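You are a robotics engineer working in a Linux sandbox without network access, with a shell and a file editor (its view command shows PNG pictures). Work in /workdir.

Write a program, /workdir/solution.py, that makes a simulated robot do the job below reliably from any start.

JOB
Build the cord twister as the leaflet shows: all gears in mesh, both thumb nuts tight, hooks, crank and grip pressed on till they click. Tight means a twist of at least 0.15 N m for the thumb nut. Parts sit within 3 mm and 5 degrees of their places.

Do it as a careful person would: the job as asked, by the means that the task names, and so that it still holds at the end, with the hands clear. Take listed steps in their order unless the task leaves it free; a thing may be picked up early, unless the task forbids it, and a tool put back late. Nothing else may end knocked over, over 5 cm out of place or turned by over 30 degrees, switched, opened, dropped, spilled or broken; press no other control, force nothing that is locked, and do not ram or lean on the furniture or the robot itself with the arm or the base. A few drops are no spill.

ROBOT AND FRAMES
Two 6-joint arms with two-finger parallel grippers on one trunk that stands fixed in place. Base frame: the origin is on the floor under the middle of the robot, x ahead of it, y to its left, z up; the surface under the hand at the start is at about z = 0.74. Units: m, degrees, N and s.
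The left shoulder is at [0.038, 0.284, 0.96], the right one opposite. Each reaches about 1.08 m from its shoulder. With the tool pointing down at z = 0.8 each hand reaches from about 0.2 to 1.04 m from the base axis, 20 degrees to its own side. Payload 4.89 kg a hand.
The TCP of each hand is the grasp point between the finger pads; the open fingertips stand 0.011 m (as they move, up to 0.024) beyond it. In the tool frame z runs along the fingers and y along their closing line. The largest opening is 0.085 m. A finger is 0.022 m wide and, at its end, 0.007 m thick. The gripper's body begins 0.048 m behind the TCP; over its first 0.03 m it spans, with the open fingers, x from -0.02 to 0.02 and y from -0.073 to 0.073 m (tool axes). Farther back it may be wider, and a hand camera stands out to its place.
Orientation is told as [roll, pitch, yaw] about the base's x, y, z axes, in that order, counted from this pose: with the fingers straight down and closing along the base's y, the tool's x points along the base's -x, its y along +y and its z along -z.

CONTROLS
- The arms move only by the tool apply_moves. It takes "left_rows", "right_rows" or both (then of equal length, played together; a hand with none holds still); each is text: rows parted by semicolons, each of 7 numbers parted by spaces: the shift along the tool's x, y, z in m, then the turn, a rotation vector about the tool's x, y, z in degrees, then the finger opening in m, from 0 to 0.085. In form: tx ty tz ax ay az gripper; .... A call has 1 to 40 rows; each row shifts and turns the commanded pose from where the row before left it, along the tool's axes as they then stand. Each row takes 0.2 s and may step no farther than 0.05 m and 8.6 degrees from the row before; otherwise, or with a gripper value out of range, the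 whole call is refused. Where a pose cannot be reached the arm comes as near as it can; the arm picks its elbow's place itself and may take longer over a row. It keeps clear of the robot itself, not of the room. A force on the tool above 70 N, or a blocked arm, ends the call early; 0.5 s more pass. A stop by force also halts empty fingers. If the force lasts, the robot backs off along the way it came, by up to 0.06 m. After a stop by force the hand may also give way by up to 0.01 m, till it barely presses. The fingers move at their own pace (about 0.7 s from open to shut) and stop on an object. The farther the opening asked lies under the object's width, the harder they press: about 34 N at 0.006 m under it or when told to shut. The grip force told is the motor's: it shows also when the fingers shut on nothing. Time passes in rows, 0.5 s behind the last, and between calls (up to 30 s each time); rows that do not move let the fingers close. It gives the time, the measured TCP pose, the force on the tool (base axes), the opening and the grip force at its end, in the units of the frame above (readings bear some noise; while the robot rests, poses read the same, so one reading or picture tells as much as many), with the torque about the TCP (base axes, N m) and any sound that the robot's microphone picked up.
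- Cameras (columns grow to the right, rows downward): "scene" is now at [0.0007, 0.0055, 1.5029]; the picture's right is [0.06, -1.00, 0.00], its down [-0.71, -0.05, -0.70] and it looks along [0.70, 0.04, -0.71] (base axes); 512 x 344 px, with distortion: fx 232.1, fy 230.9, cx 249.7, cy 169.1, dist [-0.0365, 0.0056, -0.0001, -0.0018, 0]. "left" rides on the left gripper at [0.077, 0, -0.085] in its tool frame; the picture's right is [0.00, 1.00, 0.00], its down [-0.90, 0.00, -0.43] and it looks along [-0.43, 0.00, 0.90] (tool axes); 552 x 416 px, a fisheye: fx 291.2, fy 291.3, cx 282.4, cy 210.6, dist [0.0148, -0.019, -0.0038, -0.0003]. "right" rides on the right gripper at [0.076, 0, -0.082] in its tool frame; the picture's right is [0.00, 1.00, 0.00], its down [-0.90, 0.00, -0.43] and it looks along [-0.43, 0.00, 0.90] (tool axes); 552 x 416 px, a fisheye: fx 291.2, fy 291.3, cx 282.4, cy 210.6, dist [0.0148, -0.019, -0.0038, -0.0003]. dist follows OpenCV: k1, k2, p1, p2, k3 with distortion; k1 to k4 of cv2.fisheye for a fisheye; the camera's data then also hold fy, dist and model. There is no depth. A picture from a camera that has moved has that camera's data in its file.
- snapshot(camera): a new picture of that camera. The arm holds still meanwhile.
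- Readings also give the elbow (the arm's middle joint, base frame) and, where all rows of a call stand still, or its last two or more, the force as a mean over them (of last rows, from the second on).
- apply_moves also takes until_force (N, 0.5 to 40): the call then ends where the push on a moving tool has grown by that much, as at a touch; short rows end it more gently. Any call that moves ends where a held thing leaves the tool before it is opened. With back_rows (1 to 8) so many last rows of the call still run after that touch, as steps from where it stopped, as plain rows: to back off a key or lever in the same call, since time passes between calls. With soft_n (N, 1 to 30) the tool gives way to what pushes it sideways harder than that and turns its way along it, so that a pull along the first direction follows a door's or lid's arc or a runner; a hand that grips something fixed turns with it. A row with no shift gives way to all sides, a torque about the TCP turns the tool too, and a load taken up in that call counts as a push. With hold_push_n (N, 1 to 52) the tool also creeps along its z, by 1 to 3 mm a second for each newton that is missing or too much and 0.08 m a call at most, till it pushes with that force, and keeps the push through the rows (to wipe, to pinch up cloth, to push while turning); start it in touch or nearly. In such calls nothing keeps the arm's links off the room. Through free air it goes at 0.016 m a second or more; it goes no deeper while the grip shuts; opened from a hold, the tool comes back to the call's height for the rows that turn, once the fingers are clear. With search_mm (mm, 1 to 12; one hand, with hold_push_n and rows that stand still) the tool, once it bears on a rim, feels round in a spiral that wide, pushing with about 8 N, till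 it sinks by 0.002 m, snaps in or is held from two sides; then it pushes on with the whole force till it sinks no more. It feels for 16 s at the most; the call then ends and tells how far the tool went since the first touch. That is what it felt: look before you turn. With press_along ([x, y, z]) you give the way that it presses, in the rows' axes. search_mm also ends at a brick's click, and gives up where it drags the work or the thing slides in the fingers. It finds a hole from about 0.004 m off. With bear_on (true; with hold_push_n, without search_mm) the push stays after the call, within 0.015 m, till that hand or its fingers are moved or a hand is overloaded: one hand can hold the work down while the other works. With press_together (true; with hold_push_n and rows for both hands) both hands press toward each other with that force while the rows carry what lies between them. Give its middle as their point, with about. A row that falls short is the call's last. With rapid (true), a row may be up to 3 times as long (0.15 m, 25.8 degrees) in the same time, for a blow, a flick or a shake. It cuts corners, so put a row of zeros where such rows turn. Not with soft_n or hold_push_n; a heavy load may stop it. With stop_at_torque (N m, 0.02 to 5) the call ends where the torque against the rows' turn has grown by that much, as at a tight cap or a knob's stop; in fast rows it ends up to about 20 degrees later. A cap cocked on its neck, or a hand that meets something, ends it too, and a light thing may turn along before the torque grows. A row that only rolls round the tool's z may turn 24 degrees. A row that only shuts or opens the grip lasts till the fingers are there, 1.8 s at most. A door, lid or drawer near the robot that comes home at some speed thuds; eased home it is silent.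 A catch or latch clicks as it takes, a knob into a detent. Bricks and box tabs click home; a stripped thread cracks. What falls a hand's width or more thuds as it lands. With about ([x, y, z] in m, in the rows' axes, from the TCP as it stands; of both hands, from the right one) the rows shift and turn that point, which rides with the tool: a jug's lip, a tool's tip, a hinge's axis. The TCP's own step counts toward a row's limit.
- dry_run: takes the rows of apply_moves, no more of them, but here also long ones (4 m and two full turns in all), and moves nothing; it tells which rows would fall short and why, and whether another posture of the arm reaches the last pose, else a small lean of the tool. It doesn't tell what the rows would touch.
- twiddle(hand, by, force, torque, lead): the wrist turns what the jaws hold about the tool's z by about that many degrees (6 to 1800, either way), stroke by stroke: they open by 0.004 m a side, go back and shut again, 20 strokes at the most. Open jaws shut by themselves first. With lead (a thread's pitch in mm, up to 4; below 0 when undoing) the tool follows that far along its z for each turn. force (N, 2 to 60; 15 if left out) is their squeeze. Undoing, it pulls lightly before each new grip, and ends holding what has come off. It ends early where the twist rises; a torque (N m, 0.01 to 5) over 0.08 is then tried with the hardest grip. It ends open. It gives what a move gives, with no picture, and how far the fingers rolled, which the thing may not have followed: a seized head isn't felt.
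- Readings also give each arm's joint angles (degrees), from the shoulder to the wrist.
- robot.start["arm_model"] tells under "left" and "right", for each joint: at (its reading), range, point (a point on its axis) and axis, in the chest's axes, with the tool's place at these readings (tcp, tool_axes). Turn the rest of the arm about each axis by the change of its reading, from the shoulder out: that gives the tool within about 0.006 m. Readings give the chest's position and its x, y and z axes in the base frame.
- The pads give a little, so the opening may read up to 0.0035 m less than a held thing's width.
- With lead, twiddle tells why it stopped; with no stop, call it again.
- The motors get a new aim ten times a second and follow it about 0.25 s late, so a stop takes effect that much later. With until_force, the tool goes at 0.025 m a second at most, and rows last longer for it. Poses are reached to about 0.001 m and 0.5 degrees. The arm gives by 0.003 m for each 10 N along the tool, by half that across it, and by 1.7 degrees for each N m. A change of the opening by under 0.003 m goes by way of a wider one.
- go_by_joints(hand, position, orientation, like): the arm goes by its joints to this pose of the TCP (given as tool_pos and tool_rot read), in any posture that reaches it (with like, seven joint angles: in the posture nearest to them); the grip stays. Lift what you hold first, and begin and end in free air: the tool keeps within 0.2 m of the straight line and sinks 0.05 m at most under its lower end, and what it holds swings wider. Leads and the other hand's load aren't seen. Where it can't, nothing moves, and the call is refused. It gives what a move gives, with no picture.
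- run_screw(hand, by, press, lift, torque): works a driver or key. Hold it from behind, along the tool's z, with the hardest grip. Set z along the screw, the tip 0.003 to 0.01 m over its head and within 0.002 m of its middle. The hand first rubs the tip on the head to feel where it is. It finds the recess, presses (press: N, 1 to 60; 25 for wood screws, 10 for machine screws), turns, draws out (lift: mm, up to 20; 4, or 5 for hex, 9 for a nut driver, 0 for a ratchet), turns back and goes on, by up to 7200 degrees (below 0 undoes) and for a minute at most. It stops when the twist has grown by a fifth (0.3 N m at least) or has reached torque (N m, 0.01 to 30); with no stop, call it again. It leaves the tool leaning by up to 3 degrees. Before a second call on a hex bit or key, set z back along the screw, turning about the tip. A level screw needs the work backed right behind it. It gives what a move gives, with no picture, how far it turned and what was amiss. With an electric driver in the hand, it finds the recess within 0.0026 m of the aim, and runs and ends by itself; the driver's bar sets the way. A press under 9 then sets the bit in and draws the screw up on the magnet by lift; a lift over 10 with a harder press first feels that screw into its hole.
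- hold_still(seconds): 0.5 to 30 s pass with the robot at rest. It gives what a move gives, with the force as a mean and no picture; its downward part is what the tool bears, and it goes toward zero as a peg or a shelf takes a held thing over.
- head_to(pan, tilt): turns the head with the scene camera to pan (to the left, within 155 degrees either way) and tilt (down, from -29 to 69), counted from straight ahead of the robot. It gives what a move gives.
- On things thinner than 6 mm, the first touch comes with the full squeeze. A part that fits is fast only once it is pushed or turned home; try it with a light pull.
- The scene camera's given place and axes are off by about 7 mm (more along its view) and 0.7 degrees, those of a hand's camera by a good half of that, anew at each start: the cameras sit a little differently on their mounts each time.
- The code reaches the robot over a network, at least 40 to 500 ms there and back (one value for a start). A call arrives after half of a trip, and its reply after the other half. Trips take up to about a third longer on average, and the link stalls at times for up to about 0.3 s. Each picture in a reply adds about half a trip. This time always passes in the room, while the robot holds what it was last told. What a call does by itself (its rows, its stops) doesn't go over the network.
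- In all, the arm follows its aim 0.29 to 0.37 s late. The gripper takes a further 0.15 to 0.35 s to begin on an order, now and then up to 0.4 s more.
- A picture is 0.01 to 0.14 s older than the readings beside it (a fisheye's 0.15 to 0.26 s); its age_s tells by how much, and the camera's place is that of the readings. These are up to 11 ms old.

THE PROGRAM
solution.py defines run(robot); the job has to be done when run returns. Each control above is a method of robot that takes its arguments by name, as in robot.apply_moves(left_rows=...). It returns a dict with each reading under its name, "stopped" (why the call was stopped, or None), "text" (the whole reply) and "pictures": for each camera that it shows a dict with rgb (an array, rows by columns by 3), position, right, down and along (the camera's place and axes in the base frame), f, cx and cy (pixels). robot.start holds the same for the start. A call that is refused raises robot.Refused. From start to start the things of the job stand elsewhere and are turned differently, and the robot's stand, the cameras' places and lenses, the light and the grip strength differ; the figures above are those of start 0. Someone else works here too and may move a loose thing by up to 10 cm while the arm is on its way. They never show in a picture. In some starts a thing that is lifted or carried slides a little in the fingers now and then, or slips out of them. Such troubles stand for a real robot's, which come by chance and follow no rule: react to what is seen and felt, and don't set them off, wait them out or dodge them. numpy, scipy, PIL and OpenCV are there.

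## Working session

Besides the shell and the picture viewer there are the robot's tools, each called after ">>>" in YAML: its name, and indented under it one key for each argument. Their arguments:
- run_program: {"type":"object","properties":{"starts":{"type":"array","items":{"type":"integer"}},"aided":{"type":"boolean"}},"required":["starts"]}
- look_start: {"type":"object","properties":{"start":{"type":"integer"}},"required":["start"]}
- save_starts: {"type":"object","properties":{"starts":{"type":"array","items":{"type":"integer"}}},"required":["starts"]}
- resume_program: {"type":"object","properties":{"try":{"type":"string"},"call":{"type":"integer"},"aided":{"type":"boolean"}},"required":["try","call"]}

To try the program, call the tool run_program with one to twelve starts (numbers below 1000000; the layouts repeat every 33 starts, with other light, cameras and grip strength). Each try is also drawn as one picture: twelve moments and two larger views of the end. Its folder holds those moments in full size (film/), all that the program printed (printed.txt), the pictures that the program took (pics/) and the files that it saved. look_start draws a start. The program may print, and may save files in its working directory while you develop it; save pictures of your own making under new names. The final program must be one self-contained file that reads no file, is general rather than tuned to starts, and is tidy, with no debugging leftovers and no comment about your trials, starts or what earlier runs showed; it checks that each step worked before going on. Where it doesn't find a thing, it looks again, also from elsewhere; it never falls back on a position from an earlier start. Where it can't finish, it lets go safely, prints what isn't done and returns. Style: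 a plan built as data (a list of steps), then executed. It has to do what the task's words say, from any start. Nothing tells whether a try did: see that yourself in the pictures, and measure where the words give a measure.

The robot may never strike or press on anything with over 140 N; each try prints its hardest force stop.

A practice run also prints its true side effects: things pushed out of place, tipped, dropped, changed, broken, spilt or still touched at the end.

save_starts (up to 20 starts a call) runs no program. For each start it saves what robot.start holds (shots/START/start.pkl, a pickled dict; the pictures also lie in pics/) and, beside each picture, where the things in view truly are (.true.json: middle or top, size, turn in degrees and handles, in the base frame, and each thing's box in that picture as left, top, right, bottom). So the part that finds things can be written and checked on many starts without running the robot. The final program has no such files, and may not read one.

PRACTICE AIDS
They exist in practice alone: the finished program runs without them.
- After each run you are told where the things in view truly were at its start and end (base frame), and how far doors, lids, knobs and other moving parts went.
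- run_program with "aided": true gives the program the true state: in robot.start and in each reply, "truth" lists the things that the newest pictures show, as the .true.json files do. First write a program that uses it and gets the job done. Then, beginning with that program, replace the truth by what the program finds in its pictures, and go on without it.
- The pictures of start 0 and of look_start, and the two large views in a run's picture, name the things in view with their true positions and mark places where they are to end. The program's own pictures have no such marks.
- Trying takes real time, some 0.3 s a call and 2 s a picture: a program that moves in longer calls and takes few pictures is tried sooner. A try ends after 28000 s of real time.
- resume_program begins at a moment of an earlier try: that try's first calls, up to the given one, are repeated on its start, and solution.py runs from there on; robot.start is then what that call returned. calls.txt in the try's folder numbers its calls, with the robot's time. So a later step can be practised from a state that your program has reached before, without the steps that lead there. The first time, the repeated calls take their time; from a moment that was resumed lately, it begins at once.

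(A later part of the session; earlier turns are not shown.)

>>> run_program:
  starts: [53,54,55,56,57,58,59,60,61,62,63,64]

```text
start 53: the program ran to its end; ended at 1370 s after 498 calls; force stops 0; side effects: none; picture: runs/021_start53/film.png
truly, at the start (base frame, m): twister base middle [0.863, -0.111, 0.766], turned 92.0 degrees; idler gear middle [0.78, 0.408, 0.751], turned 164.0 degrees; large gear middle [0.733, -0.027, 0.755], turned 106.0 degrees; hook gear middle [0.689, 0.078, 0.755], turned -171.0 degrees; hook gear middle [0.753, 0.244, 0.755], turned 80.0 degrees; hook gear middle [0.719, 0.152, 0.755], turned 27.0 degrees; hook gear middle [0.788, 0.173, 0.755], turned 180.0 degrees; spacer middle [0.643, -0.494, 0.745], turned -84.0 degrees; spacer middle [0.764, -0.415, 0.745], turned 148.0 degrees; cross plate middle [0.924, 0.25, 0.76], turned -90.0 degrees; thumb nut middle [0.726, -0.232, 0.747], turned -131.0 degrees; thumb nut middle [0.761, -0.476, 0.747], turned -149.0 degrees; cord hook middle [0.683, -0.306, 0.759], turned -135.0 degrees; cord hook middle [0.651, -0.046, 0.759], turned -165.0 degrees; cord hook middle [0.867, -0.466, 0.759], turned 66.0 degrees; cord hook middle [0.926, -0.435, 0.759], turned -54.0 degrees
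truly, at the end (base frame, m): twister base middle [0.852, -0.118, 0.766], turned 92.0 degrees; idler gear middle [0.851, -0.093, 0.773], turned 114.0 degrees; large gear middle [0.854, -0.174, 0.777], turned 6.0 degrees; hook gear middle [0.853, -0.129, 0.777], turned 86.0 degrees; hook gear middle [0.815, -0.094, 0.777], turned 176.0 degrees; hook gear middle [0.85, -0.057, 0.777], turned 56.0 degrees; cross plate middle [0.853, -0.118, 0.775], turned 92.0 degrees; thumb nut middle [0.857, -0.225, 0.786], turned -155.0 degrees; thumb nut middle [0.848, -0.011, 0.786], turned -140.0 degrees; cord hook middle [0.85, -0.057, 0.804], turned -118.0 degrees; cord hook middle [0.853, -0.129, 0.804], turned -175.0 degrees; cord hook middle [0.888, -0.091, 0.804], turned 92.0 degrees; cord hook middle [0.815, -0.094, 0.804], turned -40.0 degrees; crank middle [0.854, -0.163, 0.795], turned 92.0 degrees; crank grip middle [0.854, -0.149, 0.81], turned -155.0 degrees
hook gear: the place for the hook gear is not free
hook gear: the place for the hook gear is not free
The cord twister is built.

start 54: the program ran to its end; ended at 1279 s after 453 calls; force stops 0; side effects: none; picture: runs/021_start54/film.png
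truly, at the start (base frame, m): twister base middle [0.844, -0.149, 0.766], turned -169.0 degrees; idler gear middle [1.012, 0.083, 0.751], turned -175.0 degrees; large gear middle [0.786, 0.03, 0.755], turned 59.0 degrees; hook gear middle [0.705, 0.198, 0.755], turned -89.0 degrees; hook gear middle [0.761, 0.327, 0.755], turned -29.0 degrees; hook gear middle [0.7, 0.139, 0.755], turned 2.0 degrees; hook gear middle [0.702, 0.012, 0.755], turned -12.0 degrees; spacer middle [0.651, 0.035, 0.745], turned -113.0 degrees; spacer middle [0.707, -0.339, 0.745], turned -87.0 degrees; cross plate middle [0.898, 0.119, 0.76], turned -91.0 degrees; thumb nut middle [0.658, -0.131, 0.747], turned -167.0 degrees; thumb nut middle [0.814, -0.462, 0.747], turned -108.0 degrees; cord hook middle [1.026, -0.32, 0.759], turned 46.0 degrees; cord hook middle [0.901, -0.381, 0.759], turned -120.0 degrees; cord hook middle [0.763, -0.3, 0.759], turned 125.0 degrees; cord hook middle [0.962, -0.416, 0.759], turned 179.0 degrees
truly, at the end (base frame, m): twister base middle [0.791, -0.149, 0.766], turned -169.0 degrees; idler gear middle [0.767, -0.154, 0.773], turned 148.0 degrees; large gear middle [0.846, -0.138, 0.777], turned 102.0 degrees; hook gear middle [0.774, -0.189, 0.777], turned 160.0 degrees; hook gear middle [0.76, -0.118, 0.777], turned 69.0 degrees; hook gear middle [0.731, -0.161, 0.777], turned 130.0 degrees; hook gear middle [0.802, -0.147, 0.777], turned -50.0 degrees; spacer middle [0.896, -0.128, 0.767], turned -72.0 degrees; cross plate middle [0.792, -0.149, 0.775], turned -168.0 degrees; thumb nut middle [0.896, -0.128, 0.786], turned 137.0 degrees; thumb nut middle [0.686, -0.17, 0.786], turned -120.0 degrees; cord hook middle [0.76, -0.118, 0.804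], turned 71.0 degrees; cord hook middle [0.731, -0.161, 0.804], turned -104.0 degrees; cord hook middle [0.802, -0.147, 0.804], turned 166.0 degrees; cord hook middle [0.774, -0.189, 0.804], turned -161.0 degrees; crank middle [0.836, -0.14, 0.795], turned -169.0 degrees
idler gear: the idler gear is not where it was
The cord twister is built.

start 55: the program ran to its end; ended at 1107 s after 406 calls; force stops 0; side effects: none; picture: runs/021_start55/film.png
truly, at the start (base frame, m): twister base middle [0.78, -0.051, 0.766], turned -91.0 degrees; idler gear middle [0.652, 0.09, 0.751], turned 62.0 degrees; large gear middle [0.763, 0.359, 0.755], turned -2.0 degrees; hook gear middle [0.634, -0.012, 0.755], turned -46.0 degrees; hook gear middle [0.731, 0.175, 0.755], turned -24.0 degrees; hook gear middle [0.657, 0.412, 0.755], turned -20.0 degrees; hook gear middle [0.61, 0.204, 0.755], turned -130.0 degrees; spacer middle [0.695, -0.384, 0.745], turned -84.0 degrees; spacer middle [0.877, -0.321, 0.745], turned -139.0 degrees; cross plate middle [0.919, 0.259, 0.76], turned -81.0 degrees; thumb nut middle [0.602, -0.354, 0.747], turned -162.0 degrees; thumb nut middle [0.749, -0.406, 0.747], turned 27.0 degrees; cord hook middle [0.876, -0.371, 0.759], turned 120.0 degrees; cord hook middle [0.665, -0.178, 0.759], turned 55.0 degrees; cord hook middle [0.603, -0.203, 0.759], turned -167.0 degrees; cord hook middle [0.731, -0.277, 0.759], turned -141.0 degrees
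truly, at the end (base frame, m): twister base middle [0.779, -0.05, 0.766], turned -91.0 degrees; idler gear middle [0.779, -0.075, 0.773], turned 48.0 degrees; large gear middle [0.78, 0.006, 0.777], turned 61.0 degrees; hook gear middle [0.779, -0.039, 0.777], turned -4.0 degrees; hook gear middle [0.815, -0.075, 0.777], turned -34.0 degrees; hook gear middle [0.743, -0.075, 0.777], turned 146.0 degrees; hook gear middle [0.779, -0.111, 0.777], turned 145.0 degrees; cross plate middle [0.78, -0.05, 0.775], turned -91.0 degrees; thumb nut middle [0.78, 0.057, 0.786], turned -159.0 degrees; thumb nut middle [0.778, -0.157, 0.786], turned 14.0 degrees; cord hook middle [0.743, -0.075, 0.804], turned 133.0 degrees; cord hook middle [0.779, -0.039, 0.804], turned 63.0 degrees; cord hook middle [0.815, -0.075, 0.804], turned -170.0 degrees; cord hook middle [0.779, -0.111, 0.804], turned -128.0 degrees; crank middle [0.78, -0.005, 0.795], turned -89.0 degrees; crank grip middle [0.78, -0.019, 0.81], turned -70.0 degrees
hook gear: the hook gear is not where it was
The cord twister is built.

start 56: the program ran to its end; ended at 1127 s after 409 calls; force stops 0; side effects: none; picture: runs/021_start56/film.png
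truly, at the start (base frame, m): twister base middle [0.778, -0.05, 0.766], turned -90.0 degrees; idler gear middle [0.642, 0.449, 0.751], turned -97.0 degrees; large gear middle [0.669, 0.155, 0.755], turned -31.0 degrees; hook gear middle [0.643, 0.044, 0.755], turned 54.0 degrees; hook gear middle [0.638, 0.32, 0.755], turned 24.0 degrees; hook gear middle [0.796, 0.148, 0.755], turned -86.0 degrees; hook gear middle [0.941, 0.047, 0.755], turned -89.0 degrees; spacer middle [0.888, 0.026, 0.745], turned 62.0 degrees; spacer middle [0.679, -0.128, 0.745], turned -101.0 degrees; cross plate middle [0.94, 0.23, 0.76], turned -88.0 degrees; thumb nut middle [0.693, -0.45, 0.747], turned 44.0 degrees; thumb nut middle [0.962, -0.299, 0.747], turned 155.0 degrees; cord hook middle [0.681, -0.29, 0.759], turned -164.0 degrees; cord hook middle [0.63, -0.103, 0.759], turned 103.0 degrees; cord hook middle [0.952, -0.085, 0.759], turned 150.0 degrees; cord hook middle [0.808, -0.294, 0.759], turned -88.0 degrees
truly, at the end (base frame, m): twister base middle [0.779, -0.05, 0.766], turned -90.0 degrees; idler gear middle [0.779, -0.075, 0.773], turned -140.0 degrees; large gear middle [0.779, 0.005, 0.777], turned 78.0 degrees; hook gear middle [0.779, -0.039, 0.777], turned 153.0 degrees; hook gear middle [0.815, -0.076, 0.777], turned 3.0 degrees; hook gear middle [0.779, -0.111, 0.777], turned -176.0 degrees; hook gear middle [0.743, -0.075, 0.777], turned 95.0 degrees; cross plate middle [0.779, -0.05, 0.775], turned -91.0 degrees; thumb nut middle [0.78, 0.057, 0.786], turned 61.0 degrees; thumb nut middle [0.778, -0.157, 0.786], turned 129.0 degrees; cord hook middle [0.815, -0.076, 0.804], turned -159.0 degrees; cord hook middle [0.779, -0.039, 0.804], turned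 104.0 degrees; cord hook middle [0.743, -0.075, 0.804], turned 133.0 degrees; cord hook middle [0.779, -0.111, 0.804], turned -73.0 degrees; crank middle [0.779, -0.005, 0.795], turned -90.0 degrees; crank grip middle [0.779, -0.02, 0.81], turned 8.0 degrees
The cord twister is built.

start 57: the program ran to its end; ended at 1127 s after 433 calls; force stops 0; side effects: none; picture: runs/021_start57/film.png
truly, at the start (base frame, m): twister base middle [0.752, -0.022, 0.766], turned -85.0 degrees; idler gear middle [0.695, 0.277, 0.751], turned -17.0 degrees; large gear middle [0.976, -0.015, 0.755], turned -110.0 degrees; hook gear middle [0.652, 0.435, 0.755], turned -87.0 degrees; hook gear middle [0.957, 0.144, 0.755], turned 92.0 degrees; hook gear middle [0.683, 0.35, 0.755], turned 91.0 degrees; hook gear middle [0.778, 0.45, 0.755], turned -153.0 degrees; spacer middle [0.734, -0.454, 0.745], turned -4.0 degrees; spacer middle [0.65, -0.254, 0.745], turned -30.0 degrees; cross plate middle [0.845, 0.283, 0.76], turned -90.0 degrees; thumb nut middle [0.964, -0.143, 0.747], turned -156.0 degrees; thumb nut middle [0.832, -0.428, 0.747], turned 133.0 degrees; cord hook middle [0.802, -0.341, 0.759], turned -150.0 degrees; cord hook middle [0.779, -0.259, 0.759], turned -31.0 degrees; cord hook middle [0.624, -0.191, 0.759], turned 115.0 degrees; cord hook middle [0.945, -0.306, 0.759], turned -149.0 degrees
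truly, at the end (base frame, m): twister base middle [0.751, -0.021, 0.766], turned -84.0 degrees; idler gear middle [0.754, -0.046, 0.773], turned -40.0 degrees; large gear middle [0.746, 0.035, 0.777], turned -35.0 degrees; hook gear middle [0.757, -0.082, 0.777], turned -173.0 degrees; hook gear middle [0.718, -0.05, 0.777], turned -84.0 degrees; hook gear middle [0.75, -0.01, 0.777], turned 156.0 degrees; hook gear middle [0.79, -0.042, 0.777], turned -174.0 degrees; cross plate middle [0.751, -0.021, 0.775], turned -84.0 degrees; thumb nut middle [0.762, -0.127, 0.786], turned -173.0 degrees; thumb nut middle [0.741, 0.085, 0.786], turned 150.0 degrees; cord hook middle [0.79, -0.042, 0.804], turned -138.0 degrees; cord hook middle [0.757, -0.082, 0.804], turned -18.0 degrees; cord hook middle [0.75, -0.01, 0.804], turned 126.0 degrees; cord hook middle [0.718, -0.05, 0.804], turned -138.0 degrees; crank middle [0.747, 0.024, 0.795], turned -84.0 degrees; crank grip middle [0.748, 0.01, 0.81], turned 169.0 degrees
thumb nut: the thumb nut is not where it was
The cord twister is built.

start 58: the program ran to its end; ended at 1444 s after 531 calls; force stops 0; side effects: none; picture: runs/021_start58/film.png
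truly, at the start (base frame, m): twister base middle [0.828, -0.05, 0.766], turned -90.0 degrees; idler gear middle [0.701, 0.161, 0.751], turned -82.0 degrees; large gear middle [0.693, 0.073, 0.755], turned -144.0 degrees; hook gear middle [0.673, -0.029, 0.755], turned 83.0 degrees; hook gear middle [0.718, 0.28, 0.755], turned 124.0 degrees; hook gear middle [0.871, 0.395, 0.755], turned -89.0 degrees; hook gear middle [0.76, 0.463, 0.755], turned 2.0 degrees; spacer middle [0.923, -0.281, 0.745], turned -79.0 degrees; spacer middle [0.665, -0.106, 0.745], turned -120.0 degrees; cross plate middle [0.938, 0.23, 0.76], turned -90.0 degrees; thumb nut middle [0.849, -0.279, 0.747], turned 7.0 degrees; thumb nut middle [0.765, -0.237, 0.747], turned -19.0 degrees; cord hook middle [0.676, -0.264, 0.759], turned 102.0 degrees; cord hook middle [0.992, -0.119, 0.759], turned 102.0 degrees; cord hook middle [0.684, -0.391, 0.759], turned 102.0 degrees; cord hook middle [0.901, -0.383, 0.759], turned 54.0 degrees
truly, at the end (base frame, m): twister base middle [0.827, -0.05, 0.766], turned -90.0 degrees; idler gear middle [0.827, -0.075, 0.773], turned -100.0 degrees; large gear middle [0.827, 0.006, 0.777], turned -35.0 degrees; hook gear middle [0.827, -0.039, 0.777], turned 115.0 degrees; hook gear middle [0.827, -0.11, 0.777], turned 55.0 degrees; hook gear middle [0.863, -0.074, 0.777], turned -155.0 degrees; hook gear middle [0.791, -0.075, 0.777], turned 175.0 degrees; cross plate middle [0.828, -0.05, 0.775], turned -90.0 degrees; thumb nut middle [0.827, 0.057, 0.786], turned 9.0 degrees; thumb nut middle [0.827, -0.157, 0.786], turned 84.0 degrees; cord hook middle [0.827, -0.039, 0.804], turned 117.0 degrees; cord hook middle [0.791, -0.075, 0.804], turned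 107.0 degrees; cord hook middle [0.863, -0.074, 0.804], turned 107.0 degrees; cord hook middle [0.827, -0.11, 0.804], turned 72.0 degrees; crank middle [0.827, -0.004, 0.795], turned -89.0 degrees; crank grip middle [0.827, -0.019, 0.81], turned 135.0 degrees
thumb nut: the thumb nut slipped from the fingers
crank grip: the crank grip slipped from the fingers
The cord twister is built.

start 59: the program ran to its end; ended at 1183 s after 408 calls; force stops 0; side effects: none; picture: runs/021_start59/film.png
truly, at the start (base frame, m): twister base middle [0.792, 0.145, 0.766], turned -88.0 degrees; idler gear middle [0.763, 0.452, 0.751], turned -120.0 degrees; large gear middle [0.712, 0.358, 0.755], turned -88.0 degrees; hook gear middle [0.79, 0.381, 0.755], turned -154.0 degrees; hook gear middle [0.657, 0.236, 0.755], turned -154.0 degrees; hook gear middle [0.681, 0.629, 0.755], turned -144.0 degrees; hook gear middle [0.759, 0.53, 0.755], turned 92.0 degrees; spacer middle [0.614, 0.095, 0.745], turned -40.0 degrees; spacer middle [0.78, -0.155, 0.745], turned 109.0 degrees; cross plate middle [0.932, 0.45, 0.76], turned -85.0 degrees; thumb nut middle [0.922, -0.045, 0.747], turned 74.0 degrees; thumb nut middle [1.018, -0.082, 0.747], turned 22.0 degrees; cord hook middle [0.66, -0.149, 0.759], turned -166.0 degrees; cord hook middle [0.697, -0.246, 0.759], turned 124.0 degrees; cord hook middle [0.647, -0.074, 0.759], turned -83.0 degrees; cord hook middle [0.685, -0.016, 0.759], turned -176.0 degrees
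truly, at the end (base frame, m): twister base middle [0.792, 0.144, 0.766], turned -88.0 degrees; idler gear middle [0.792, 0.12, 0.773], turned -146.0 degrees; large gear middle [0.79, 0.2, 0.777], turned -48.0 degrees; hook gear middle [0.794, 0.083, 0.777], turned 134.0 degrees; hook gear middle [0.791, 0.156, 0.777], turned -75.0 degrees; hook gear middle [0.757, 0.118, 0.777], turned 15.0 degrees; hook gear middle [0.828, 0.12, 0.777], turned 75.0 degrees; spacer middle [0.795, 0.038, 0.767], turned 132.0 degrees; cross plate middle [0.792, 0.144, 0.775], turned -88.0 degrees; thumb nut middle [0.788, 0.251, 0.786], turned 73.0 degrees; thumb nut middle [0.795, 0.037, 0.786], turned 8.0 degrees; cord hook middle [0.828, 0.12, 0.804], turned -134.0 degrees; cord hook middle [0.757, 0.118, 0.804], turned 129.0 degrees; cord hook middle [0.794, 0.083, 0.804], turned -68.0 degrees; cord hook middle [0.791, 0.156, 0.804], turned -161.0 degrees; crank middle [0.79, 0.19, 0.795], turned -87.0 degrees
The cord twister is built.

start 60: the program ran to its end; ended at 1205 s after 397 calls; force stops 0; side effects: none; picture: runs/021_start60/film.png
truly, at the start (base frame, m): twister base middle [0.778, 0.05, 0.766], turned -90.0 degrees; idler gear middle [0.966, 0.062, 0.751], turned 178.0 degrees; large gear middle [0.742, 0.275, 0.755], turned 109.0 degrees; hook gear middle [0.824, 0.526, 0.755], turned 102.0 degrees; hook gear middle [0.64, 0.277, 0.755], turned 25.0 degrees; hook gear middle [0.718, 0.468, 0.755], turned -162.0 degrees; hook gear middle [0.633, 0.517, 0.755], turned 44.0 degrees; spacer middle [0.608, -0.116, 0.745], turned -85.0 degrees; spacer middle [0.884, -0.253, 0.745], turned -149.0 degrees; cross plate middle [0.871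, 0.341, 0.76], turned -91.0 degrees; thumb nut middle [0.646, 0.048, 0.747], turned 142.0 degrees; thumb nut middle [0.669, -0.08, 0.747], turned 84.0 degrees; cord hook middle [0.82, -0.224, 0.759], turned -34.0 degrees; cord hook middle [0.987, -0.038, 0.759], turned 10.0 degrees; cord hook middle [0.892, -0.104, 0.759], turned 135.0 degrees; cord hook middle [0.894, -0.326, 0.759], turned 3.0 degrees
truly, at the end (base frame, m): twister base middle [0.777, 0.052, 0.766], turned -90.0 degrees; idler gear middle [0.777, 0.027, 0.773], turned -179.0 degrees; large gear middle [0.777, 0.108, 0.777], turned -169.0 degrees; hook gear middle [0.813, 0.027, 0.777], turned 75.0 degrees; hook gear middle [0.777, 0.063, 0.777], turned 75.0 degrees; hook gear middle [0.777, -0.01, 0.777], turned 104.0 degrees; hook gear middle [0.741, 0.026, 0.777], turned -137.0 degrees; cross plate middle [0.777, 0.052, 0.775], turned -90.0 degrees; thumb nut middle [0.777, 0.159, 0.786], turned 126.0 degrees; thumb nut middle [0.777, -0.055, 0.786], turned 63.0 degrees; cord hook middle [0.777, -0.01, 0.804], turned -18.0 degrees; cord hook middle [0.741, 0.026, 0.804], turned -11.0 degrees; cord hook middle [0.777, 0.063, 0.804], turned 148.0 degrees; cord hook middle [0.813, 0.027, 0.804], turned 18.0 degrees; crank middle [0.777, 0.097, 0.795], turned -89.0 degrees; crank grip middle [0.778, 0.083, 0.81], turned 179.0 degrees
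The cord twister is built.

start 61: the program ran to its end; ended at 1413 s after 533 calls; force stops 0; side effects: none; picture: runs/021_start61/film.png
truly, at the start (base frame, m): twister base middle [0.803, -0.116, 0.766], turned -96.0 degrees; idler gear middle [0.656, 0.043, 0.751], turned -94.0 degrees; large gear middle [0.973, -0.139, 0.755], turned 91.0 degrees; hook gear middle [0.973, 0.063, 0.755], turned 17.0 degrees; hook gear middle [0.647, 0.323, 0.755], turned -176.0 degrees; hook gear middle [0.976, -0.018, 0.755], turned -136.0 degrees; hook gear middle [0.628, 0.224, 0.755], turned -108.0 degrees; spacer middle [0.945, -0.241, 0.745], turned 71.0 degrees; spacer middle [0.629, -0.167, 0.745], turned 74.0 degrees; cross plate middle [0.85, 0.195, 0.76], turned -75.0 degrees; thumb nut middle [0.755, -0.386, 0.747], turned 128.0 degrees; thumb nut middle [0.958, -0.515, 0.747], turned 84.0 degrees; cord hook middle [0.692, -0.392, 0.759], turned 157.0 degrees; cord hook middle [0.807, -0.327, 0.759], turned 119.0 degrees; cord hook middle [0.943, -0.28, 0.759], turned 156.0 degrees; cord hook middle [0.876, -0.321, 0.759], turned 137.0 degrees
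truly, at the end (base frame, m): twister base middle [0.802, -0.116, 0.766], turned -96.0 degrees; idler gear middle [0.799, -0.141, 0.773], turned -111.0 degrees; large gear middle [0.808, -0.061, 0.777], turned 113.0 degrees; hook gear middle [0.764, -0.137, 0.777], turned -127.0 degrees; hook gear middle [0.796, -0.177, 0.777], turned 114.0 degrees; hook gear middle [0.835, -0.145, 0.777], turned -156.0 degrees; hook gear middle [0.804, -0.105, 0.777], turned -96.0 degrees; spacer middle [0.791, -0.222, 0.767], turned 23.0 degrees; spacer middle [0.814, -0.01, 0.767], turned 119.0 degrees; cross plate middle [0.802, -0.116, 0.775], turned -96.0 degrees; thumb nut middle [0.814, -0.01, 0.786], turned 128.0 degrees; thumb nut middle [0.79, -0.223, 0.786], turned 76.0 degrees; cord hook middle [0.764, -0.137, 0.804], turned 169.0 degrees; cord hook middle [0.804, -0.105, 0.804], turned 137.0 degrees; cord hook middle [0.835, -0.145, 0.804], turned 156.0 degrees; cord hook middle [0.796, -0.177, 0.804], turned 147.0 degrees
hook gear: the hook gear slipped from the fingers
large gear: the large gear is not where it was
spacer: the spacer slipped from the fingers
The cord twister is built.

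start 62: the program ran to its end; ended at 1358 s after 451 calls; force stops 0; side effects: none; picture: runs/021_start62/film.png
truly, at the start (base frame, m): twister base middle [0.893, -0.221, 0.766], turned 168.0 degrees; idler gear middle [0.663, 0.071, 0.751], turned 171.0 degrees; large gear middle [0.775, 0.064, 0.755], turned -52.0 degrees; hook gear middle [0.772, -0.063, 0.755], turned -157.0 degrees; hook gear middle [0.733, 0.225, 0.755], turned -123.0 degrees; hook gear middle [0.831, 0.164, 0.755], turned -97.0 degrees; hook gear middle [0.837, 0.305, 0.755], turned 170.0 degrees; spacer middle [0.856, -0.455, 0.745], turned -110.0 degrees; spacer middle [0.742, -0.584, 0.745], turned -20.0 degrees; cross plate middle [0.955, 0.162, 0.76], turned -84.0 degrees; thumb nut middle [0.776, -0.354, 0.747], turned 78.0 degrees; thumb nut middle [0.697, -0.491, 0.747], turned -167.0 degrees; cord hook middle [0.961, -0.411, 0.759], turned 86.0 degrees; cord hook middle [0.838, -0.063, 0.759], turned 14.0 degrees; cord hook middle [0.696, -0.234, 0.759], turned 70.0 degrees; cord hook middle [0.712, -0.147, 0.759], turned -4.0 degrees
truly, at the end (base frame, m): twister base middle [0.832, -0.25, 0.766], turned 167.0 degrees; idler gear middle [0.808, -0.244, 0.773], turned 145.0 degrees; large gear middle [0.887, -0.262, 0.777], turned -89.0 degrees; hook gear middle [0.8, -0.279, 0.777], turned 113.0 degrees; hook gear middle [0.773, -0.236, 0.777], turned 24.0 degrees; cross plate middle [0.833, -0.25, 0.775], turned 167.0 degrees; thumb nut middle [0.937, -0.274, 0.786], turned 3.0 degrees; thumb nut middle [0.728, -0.226, 0.786], turned -140.0 degrees; cord hook middle [0.8, -0.279, 0.804], turned 84.0 degrees; cord hook middle [0.843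, -0.252, 0.804], turned 21.0 degrees; cord hook middle [0.773, -0.236, 0.804], turned 59.0 degrees; cord hook middle [0.816, -0.209, 0.804], turned -13.0 degrees
The cord twister is built.

start 63: the program ran to its end; ended at 1275 s after 483 calls; force stops 0; side effects: none; picture: runs/021_start63/film.png
truly, at the start (base frame, m): twister base middle [0.791, -0.11, 0.766], turned -89.0 degrees; idler gear middle [0.673, -0.154, 0.751], turned -112.0 degrees; large gear middle [0.806, 0.29, 0.755], turned 76.0 degrees; hook gear middle [0.719, 0.113, 0.755], turned 172.0 degrees; hook gear middle [0.708, 0.24, 0.755], turned -67.0 degrees; hook gear middle [0.66, 0.031, 0.755], turned 72.0 degrees; hook gear middle [0.715, 0.313, 0.755], turned -175.0 degrees; spacer middle [0.902, 0.014, 0.745], turned -75.0 degrees; spacer middle [0.733, -0.587, 0.745], turned -111.0 degrees; cross plate middle [0.962, 0.182, 0.76], turned -79.0 degrees; thumb nut middle [0.77, -0.487, 0.747], turned -32.0 degrees; thumb nut middle [0.905, -0.421, 0.747], turned -138.0 degrees; cord hook middle [0.854, -0.441, 0.759], turned -99.0 degrees; cord hook middle [0.962, -0.376, 0.759], turned -36.0 degrees; cord hook middle [0.87, -0.51, 0.759], turned 177.0 degrees; cord hook middle [0.771, -0.319, 0.759], turned 36.0 degrees
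truly, at the end (base frame, m): twister base middle [0.79, -0.109, 0.766], turned -88.0 degrees; idler gear middle [0.791, -0.134, 0.773], turned -113.0 degrees; large gear middle [0.788, -0.053, 0.777], turned 173.0 degrees; hook gear middle [0.791, -0.17, 0.777], turned 71.0 degrees; hook gear middle [0.827, -0.133, 0.777], turned -109.0 degrees; hook gear middle [0.79, -0.098, 0.777], turned 103.0 degrees; hook gear middle [0.755, -0.135, 0.777], turned 11.0 degrees; cross plate middle [0.79, -0.108, 0.775], turned -88.0 degrees; thumb nut middle [0.793, -0.216, 0.786], turned -43.0 degrees; thumb nut middle [0.787, -0.002, 0.786], turned -130.0 degrees; cord hook middle [0.827, -0.133, 0.804], turned -77.0 degrees; cord hook middle [0.791, -0.17, 0.804], turned -22.0 degrees; cord hook middle [0.755, -0.135, 0.804], turned -155.0 degrees; cord hook middle [0.79, -0.098, 0.804], turned 48.0 degrees; crank middle [0.788, -0.064, 0.795], turned -90.0 degrees; crank grip middle [0.788, -0.078, 0.81], turned -61.0 degrees
hook gear: the hook gear is not where it was
hook gear: the hook gear slipped from the fingers
The cord twister is built.

start 64: the program ran to its end; ended at 1082 s after 386 calls; force stops 0; side effects: none; picture: runs/021_start64/film.png
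truly, at the start (base frame, m): twister base middle [0.778, -0.05, 0.766], turned -90.0 degrees; idler gear middle [0.932, 0.016, 0.751], turned 139.0 degrees; large gear middle [0.67, 0.182, 0.755], turned -174.0 degrees; hook gear middle [0.64, 0.074, 0.755], turned 78.0 degrees; hook gear middle [0.788, 0.201, 0.755], turned 91.0 degrees; hook gear middle [0.783, 0.449, 0.755], turned 121.0 degrees; hook gear middle [0.741, 0.333, 0.755], turned -23.0 degrees; spacer middle [0.618, -0.039, 0.745], turned -90.0 degrees; spacer middle [0.757, -0.401, 0.745], turned -40.0 degrees; cross plate middle [0.892, 0.266, 0.76], turned -90.0 degrees; thumb nut middle [0.905, -0.088, 0.747], turned -29.0 degrees; thumb nut middle [0.63, -0.149, 0.747], turned -15.0 degrees; cord hook middle [0.819, -0.472, 0.759], turned 164.0 degrees; cord hook middle [0.715, -0.265, 0.759], turned -63.0 degrees; crank middle [0.684, -0.388, 0.75], turned -107.0 degrees; crank grip middle [0.654, -0.197, 0.753], turned 125.0 degrees
truly, at the end (base frame, m): twister base middle [0.777, -0.048, 0.766], turned -90.0 degrees; idler gear middle [0.777, -0.074, 0.773], turned 146.0 degrees; large gear middle [0.777, 0.008, 0.777], turned -133.0 degrees; hook gear middle [0.777, -0.037, 0.777], turned 108.0 degrees; hook gear middle [0.777, -0.109, 0.777], turned 19.0 degrees; hook gear middle [0.741, -0.073, 0.777], turned -72.0 degrees; hook gear middle [0.813, -0.074, 0.777], turned -42.0 degrees; cross plate middle [0.777, -0.049, 0.775], turned -90.0 degrees; thumb nut middle [0.776, -0.155, 0.786], turned -51.0 degrees; thumb nut middle [0.777, 0.059, 0.786], turned -18.0 degrees; cord hook middle [0.777, -0.109, 0.804], turned -45.0 degrees; cord hook middle [0.741, -0.073, 0.804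], turned -175.0 degrees; cord hook middle [0.813, -0.074, 0.804], turned -59.0 degrees; cord hook middle [0.777, -0.037, 0.804], turned 7.0 degrees; crank middle [0.777, -0.003, 0.795], turned -90.0 degrees; crank grip middle [0.777, -0.017, 0.81], turned 27.0 degrees
The cord twister is built.
```

```bash
cd /workdir; ls; ls runs | tail -30; cat tmp/mk.sh; wc -l parts/*.py
```

```text
__pycache__
parts
pics
runs
shots
solution.py
src
start0
tmp
018_start81
018_start82
019_start20
019_start21
019_start22
019_start23
019_start24
019_start25
019_start26
019_start27
019_start28
019_start29
019_start30
019_start31
020_start20
020_start24
020_start27
020_start28
021_start53
021_start54
021_start55
021_start56
021_start57
021_start58
021_start59
021_start60
021_start61
021_start62
021_start63
021_start64
#!/bin/bash
cd /workdir; if [ "$1" = final ]; then cat parts/*.py > solution.py; elif [ "$1" = sab ]; then cat parts/*.py tmp/dev2.py tmp/sab.py > solution.py; else cat parts/*.py tmp/dev2.py > solution.py; fi; python3 -m py_compile solution.py && wc -l solution.py
   10 parts/00_head.py
   80 parts/10_geometry.py
  146 parts/15_parts.py
   35 parts/17_gripper.py
   33 parts/18_plan.py
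  151 parts/20_camera.py
  136 parts/30_fit.py
  160 parts/35_survey.py
   94 parts/37_fallen.py
  153 parts/40_arm.py
  371 parts/50_bench.py
  469 parts/60_build.py
 1838 total
```

```bash
cd /workdir; grep -E "TROUBLE|REFUSED|short|Traceback|INSPECT|lower False|seated False" runs/021_start*/log.txt | cut -c1-220
```

```text
runs/021_start53/log.txt: 133  275 TROUBLE the place for the hook gear is not free
runs/021_start53/log.txt: 194  428   INSPECT large gear [ 735.9 -112.   740. ] -> q 0.96 tilt 0 z 0 None
runs/021_start54/log.txt:  85  193 TROUBLE the idler gear is not where it was
runs/021_start54/log.txt: 114  260   INSPECT idler gear [692.5 -36.7 740. ] -> q 0.96 tilt 0 z 0 None
runs/021_start55/log.txt:  83  155 TROUBLE the hook gear is not where it was
runs/021_start55/log.txt: 112  218   INSPECT hook gear [733.2 258.  740. ] -> q 0.93 tilt 0 z 1 None
runs/021_start57/log.txt: 235  457 TROUBLE the thumb nut is not where it was
runs/021_start57/log.txt: 266  508   INSPECT thumb nut [ 846.6 -499.9  740. ] -> q 0.94 tilt 0 z -0 None
runs/021_start58/log.txt: 271  732 TROUBLE the thumb nut slipped from the fingers
runs/021_start58/log.txt: 302  786   INSPECT thumb nut [ 845.5 -211.3  740. ] -> q 0.71 tilt 0 z 0 None
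runs/021_start58/log.txt: 441 1242 TROUBLE the crank grip slipped from the fingers
runs/021_start58/log.txt: 472 1296   INSPECT crank grip [ 951.  -502.5  740. ] -> q 0.94 tilt 180 z 1 None
runs/021_start58/log.txt: 492 1348   INSPECT crank grip [ 809.9 -500.6  740. ] -> q 0.98 tilt 88 z 0 None
runs/021_start58/log.txt: 511 1398   INSPECT crank grip [ 810.1 -479.3  740. ] -> q 1.00 tilt 0 z -0 None
runs/021_start61/log.txt:  88  178 TROUBLE the hook gear slipped from the fingers
runs/021_start61/log.txt: 119  246   INSPECT hook gear [692.  86. 740.] -> q 0.94 tilt 130 z -1 None
runs/021_start61/log.txt: 138  307   INSPECT hook gear [690.1 100.2 740. ] -> q 0.92 tilt 0 z 0 None
runs/021_start61/log.txt: 220  491 TROUBLE the large gear is not where it was
runs/021_start61/log.txt: 249  552   INSPECT large gear [979.2 -51.9 740. ] -> q 0.96 tilt 0 z -0 None
runs/021_start61/log.txt: 285  639 TROUBLE the spacer slipped from the fingers
runs/021_start61/log.txt: 316  703   INSPECT spacer [ 628.2 -167.5  740. ] -> q 1.00 tilt 0 z -0 None
runs/021_start63/log.txt:  83  153 TROUBLE the hook gear is not where it was
runs/021_start63/log.txt: 112  215   INSPECT hook gear [747.6 170.3 740. ] -> q 0.93 tilt 0 z 0 None
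runs/021_start63/log.txt: 118  248 TROUBLE the hook gear slipped from the fingers
runs/021_start63/log.txt: 149  310   INSPECT hook gear [769.5 118.5 740. ] -> q 0.93 tilt 0 z 0 None
```

```bash
cd /workdir; sed -n 95,200p runs/021_start53/log.txt | cut -c1-230
```

```text
 252  570     inhand hook gear [-0.2 -0.   0. ] yaw -0.2 tilt 0.0 q 0.99
 252  570     see_base base [ 0.  -0.1  0. ] yaw 0.0 tilt 0.0 q 0.99
 252  570     see_on_pin idler gear [ 0.1 -0.1  0. ] yaw -1.0 tilt 0.0 q 0.90
 254  576  lower True [ 0.2 -0.2  0.2] twist -4
 256  578  let go [889.4 -93.3 762. ] lean 0 twist -4
 258  581     see_base base [ 0.2 -0.   0. ] yaw -0.0 tilt 0.0 q 0.99
 258  581     see_on_pin hook gear [ 0.1 -0.1 -0.6] yaw -0.5 tilt 0.0 q 0.91
 258  581  seated True
 258  581 STEP 5 large gear
 258  581  take right large gear [ 736.  -111.8  740. ] twist 0 lean 0 merit 10.0
 261  584     sight large gear [ 0.5 -0.1  0. ] q 0.98
 263  590     held [-1.   0.  33.9] 16.1 36.9
 266  596     inhand large gear [0.1 0.  0. ] yaw 0.2 tilt 0.0 q 0.98
 266  596     see_base base [-0.1 -0.4  0. ] yaw -0.0 tilt 0.0 q 1.00
 266  596     see_on_pin hook gear [0. 0. 0.] yaw 0.0 tilt 0.0 q 0.00
 269  600     inhand large gear [-0.1  0.   0. ] yaw 0.2 tilt 0.0 q 0.96
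 269  600     see_base base [-0.3 -0.2  0. ] yaw -0.1 tilt 0.0 q 0.99
 269  600     see_on_pin hook gear [-0.   0.3  0. ] yaw -0.7 tilt 0.0 q 0.98
 271  606  lower True [ 0.4 -0.2  0.3] twist -96
 273  608  let go [ 856.9 -176.4  762.1] lean 0 twist -96
 275  611     see_base base [0.2 0.2 0. ] yaw 0.0 tilt 0.0 q 0.99
 275  611     see_on_pin large gear [ 0.1 -0.6 -2.4] yaw 0.8 tilt 0.0 q 0.96
 275  611  seated True
 275  611 STEP 6 spacer
 275  611  take right spacer [ 763.5 -415.5  740. ] twist 0 lean 0 merit 10.0
 278  616     sight spacer [0.4 0.1 0. ] q 1.00
 280  622     held [ 0.3  0.  25.9] 15.7 36.9
 283  628     inhand spacer [ 0.2 -0.   0. ] yaw -0.0 tilt 0.2 q 1.00
 283  628     see_base base [-0.  0.  0.] yaw 0.0 tilt 0.0 q 1.00
 286  631     inhand spacer [0.2 0.  0. ] yaw -0.0 tilt 0.1 q 1.00
 286  631     see_base base [0.1 0.  0. ] yaw -0.0 tilt 0.0 q 1.00
 288  639  lower True [ 0.3 -0.3  0.2] twist -70
 290  642  let go [ 859.5 -227.2  762. ] lean 0 twist -70
 292  644     see_base base [-0.1 -0.1  0. ] yaw 0.0 tilt 0.0 q 1.00
 292  644     see_on_pin spacer [-0.  -0.1  0.6] yaw 0.0 tilt 0.0 q 0.86
 292  644  seated True
 292  644 STEP 7 spacer
 292  644  take right spacer [ 642.4 -494.   740. ] twist 0 lean 0 merit 10.0
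 295  649     sight spacer [0.6 0.4 0. ] q 1.00
 297  655     held [-0.8  0.  25.4] 16.0 36.8
 301  667     inhand spacer [0.  0.1 0. ] yaw 0.0 tilt 0.3 q 1.00
 301  667     see_base base [0.  0.4 0. ] yaw -0.1 tilt 0.0 q 1.00
 304  670     inhand spacer [0. 0. 0.] yaw -0.0 tilt 0.1 q 1.00
 304  670     see_base base [ 0.3 -0.2  0. ] yaw -0.0 tilt 0.0 q 1.00
 306  678  lower True [0.5 0.4 0.4] twist 50
 308  681  let go [850.4 -12.6 762.2] lean 0 twist 50
 310  684     see_base base [-0.1  0.1  0. ] yaw 0.0 tilt 0.0 q 1.00
 310  684     see_on_pin spacer [ 0.6 -0.1  0.7] yaw 0.0 tilt 0.0 q 0.88
 310  684  seated True
 310  684 STEP 8 cross plate
 310  684  take left cross plate [924.2 250.  756. ] twist -88 lean 0 merit 4.0
 315  693     sight cross plate [-0.9 -0.1  0. ] q 0.98
 317  699     held [-7.4  0.  25.5] 30.0 36.7
 323  718  let go [ 690.4 -120.2  739.8] lean 0 twist -74
 324  720  take right cross plate [ 690.4 -120.2  740. ] twist 60 lean 0 merit 9.6
 329  730     sight cross plate [-0.   1.2  0. ] q 1.00
 331  736     held [ 8.1 -0.  24.9] 30.1 36.8
 334  743     inhand cross plate [ 0.5 -0.  -0.8] yaw 0.2 tilt 0.1 q 0.69
 334  743     inhand cross plate [ 0.5 -0.  -0.9] yaw 0.2 tilt 0.1 q 0.69
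 334  743     see_base base [ 0.  -0.2  0. ] yaw 0.1 tilt 0.0 q 1.00
 337  746     inhand cross plate [ 0.4 -0.1 -0.5] yaw 0.1 tilt 0.1 q 0.76
 337  746     see_base base [-0.1 -0.   0. ] yaw -0.0 tilt 0.0 q 1.00
 339  752  lower True [-0.2 -0.1  0.7] twist -99
 341  755  let go [ 854.1 -120.   771.9] lean 0 twist -99
 343  758     see_base base [-0.1 -0.   0. ] yaw -0.0 tilt 0.0 q 1.00
 343  758     see_on_pin cross plate [0.  0.2 0. ] yaw -0.0 tilt 0.0 q 0.68
 343  758  seated True
 343  758 STEP 9 thumb nut
 343  758  take right thumb nut [ 726.6 -231.7  740. ] twist 0 lean 0 merit 10.0
 346  763     sight thumb nut [-0.4  0.2  0. ] q 0.94
 348  768     held [ 0.4  0.  26.6] 25.8 37.1
 351  774     inhand thumb nut [0.1 0.  0. ] yaw 0.0 tilt 0.2 q 0.93
 351  774     see_base base [0.2 0.2 0. ] yaw 0.2 tilt 0.0 q 0.99
 354  776     inhand thumb nut [0.  0.1 0. ] yaw 0.0 tilt 0.2 q 0.90
 354  776     see_base base [-0.3 -0.   0. ] yaw -0.1 tilt 0.0 q 0.99
 356  781  lower True [-0.4  0.3  5.8] twist 0
 358  784  let go [ 858.5 -226.3  785.1] lean 0 twist 0
 360  852    > ['fingers rolled: 1050.0', 'strokes: 7'] [-0.4  0.3 -0.3] 38.5
 361  852     see_base base [-0.8  0.4  0. ] yaw -0.4 tilt 0.0 q 0.99
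 363  918    > ['fingers rolled: 900.0', 'strokes: 6'] [ 0.1 -0.8  0.1] 38.9
 364  918     see_base base [-0.8  0.7  0. ] yaw -0.1 tilt 0.0 q 1.00
 366  956    > ['fingers rolled: 226.0', 'strokes: 4', 'stopped: the twist at the wrist rose to the torque asked for'] [-1.  -0.4  0.7] 38.9
 368  958     see_base base [0.4 0.7 0. ] yaw 0.0 tilt 0.0 q 1.00
 368  958     see_on_pin thumb nut [ 0.4 -0.1 -0.3] yaw 0.0 tilt 0.0 q 0.98
 368  958  seated True
 368  958 STEP 10 thumb nut
 368  958  take right thumb nut [ 761.1 -476.2  740. ] twist 0 lean 0 merit 10.0
 371  962     sight thumb nut [-0.2  0.   0. ] q 0.96
 373  967     held [-0.3  0.  26. ] 25.9 36.7
 377  979     inhand thumb nut [ 0.  -0.1  0. ] yaw 0.0 tilt 0.4 q 0.95
 377  979     see_base base [ 0.4 -0.5  0. ] yaw -0.2 tilt 0.0 q 1.00
 380  982     inhand thumb nut [0. 0. 0.] yaw -0.0 tilt 0.3 q 0.91
 380  982     see_base base [0.2 0.2 0. ] yaw 0.1 tilt 0.0 q 1.00
 382  987  lower True [-0.   0.2  6.1] twist 0
 384  990  let go [849.8 -11.2 785.4] lean 0 twist -0
 386 1058    > ['fingers rolled: 1050.0', 'strokes: 7'] [-0.2 -0.1  0.1] 38.2
 387 1058     see_base base [-0.2 -0.3  0. ] yaw 0.0 tilt 0.0 q 1.00
 389 1123    > ['fingers rolled: 900.0', 'strokes: 6'] [ 0.6 -0.3  0.6] 39.0
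 390 1123     see_base base [-0.2  0.2  0. ] yaw 0.3 tilt 0.0 q 1.00
 392 1171    > ['fingers rolled: 225.0', 'strokes: 5', 'stopped: the twist at the wrist rose to the torque asked for'] [ 0.  -0.9  0.5] 39.7
 394 1173     see_base base [-0.5  0.8  0. ] yaw 0.0 tilt 0.0 q 1.00
 394 1173     see_on_pin thumb nut [ 0.   0.2 -1.6] yaw 0.0 tilt 0.0 q 0.79
 394 1173  seated True
 394 1173 STEP 11 cord hook
 394 1173  take right cord hook [651.3 -46.6 740. ] twist 0 lean 0 merit 10.0
 397 1178     sight top of a cord hook [0.  0.5 0. ] q 0.98
```

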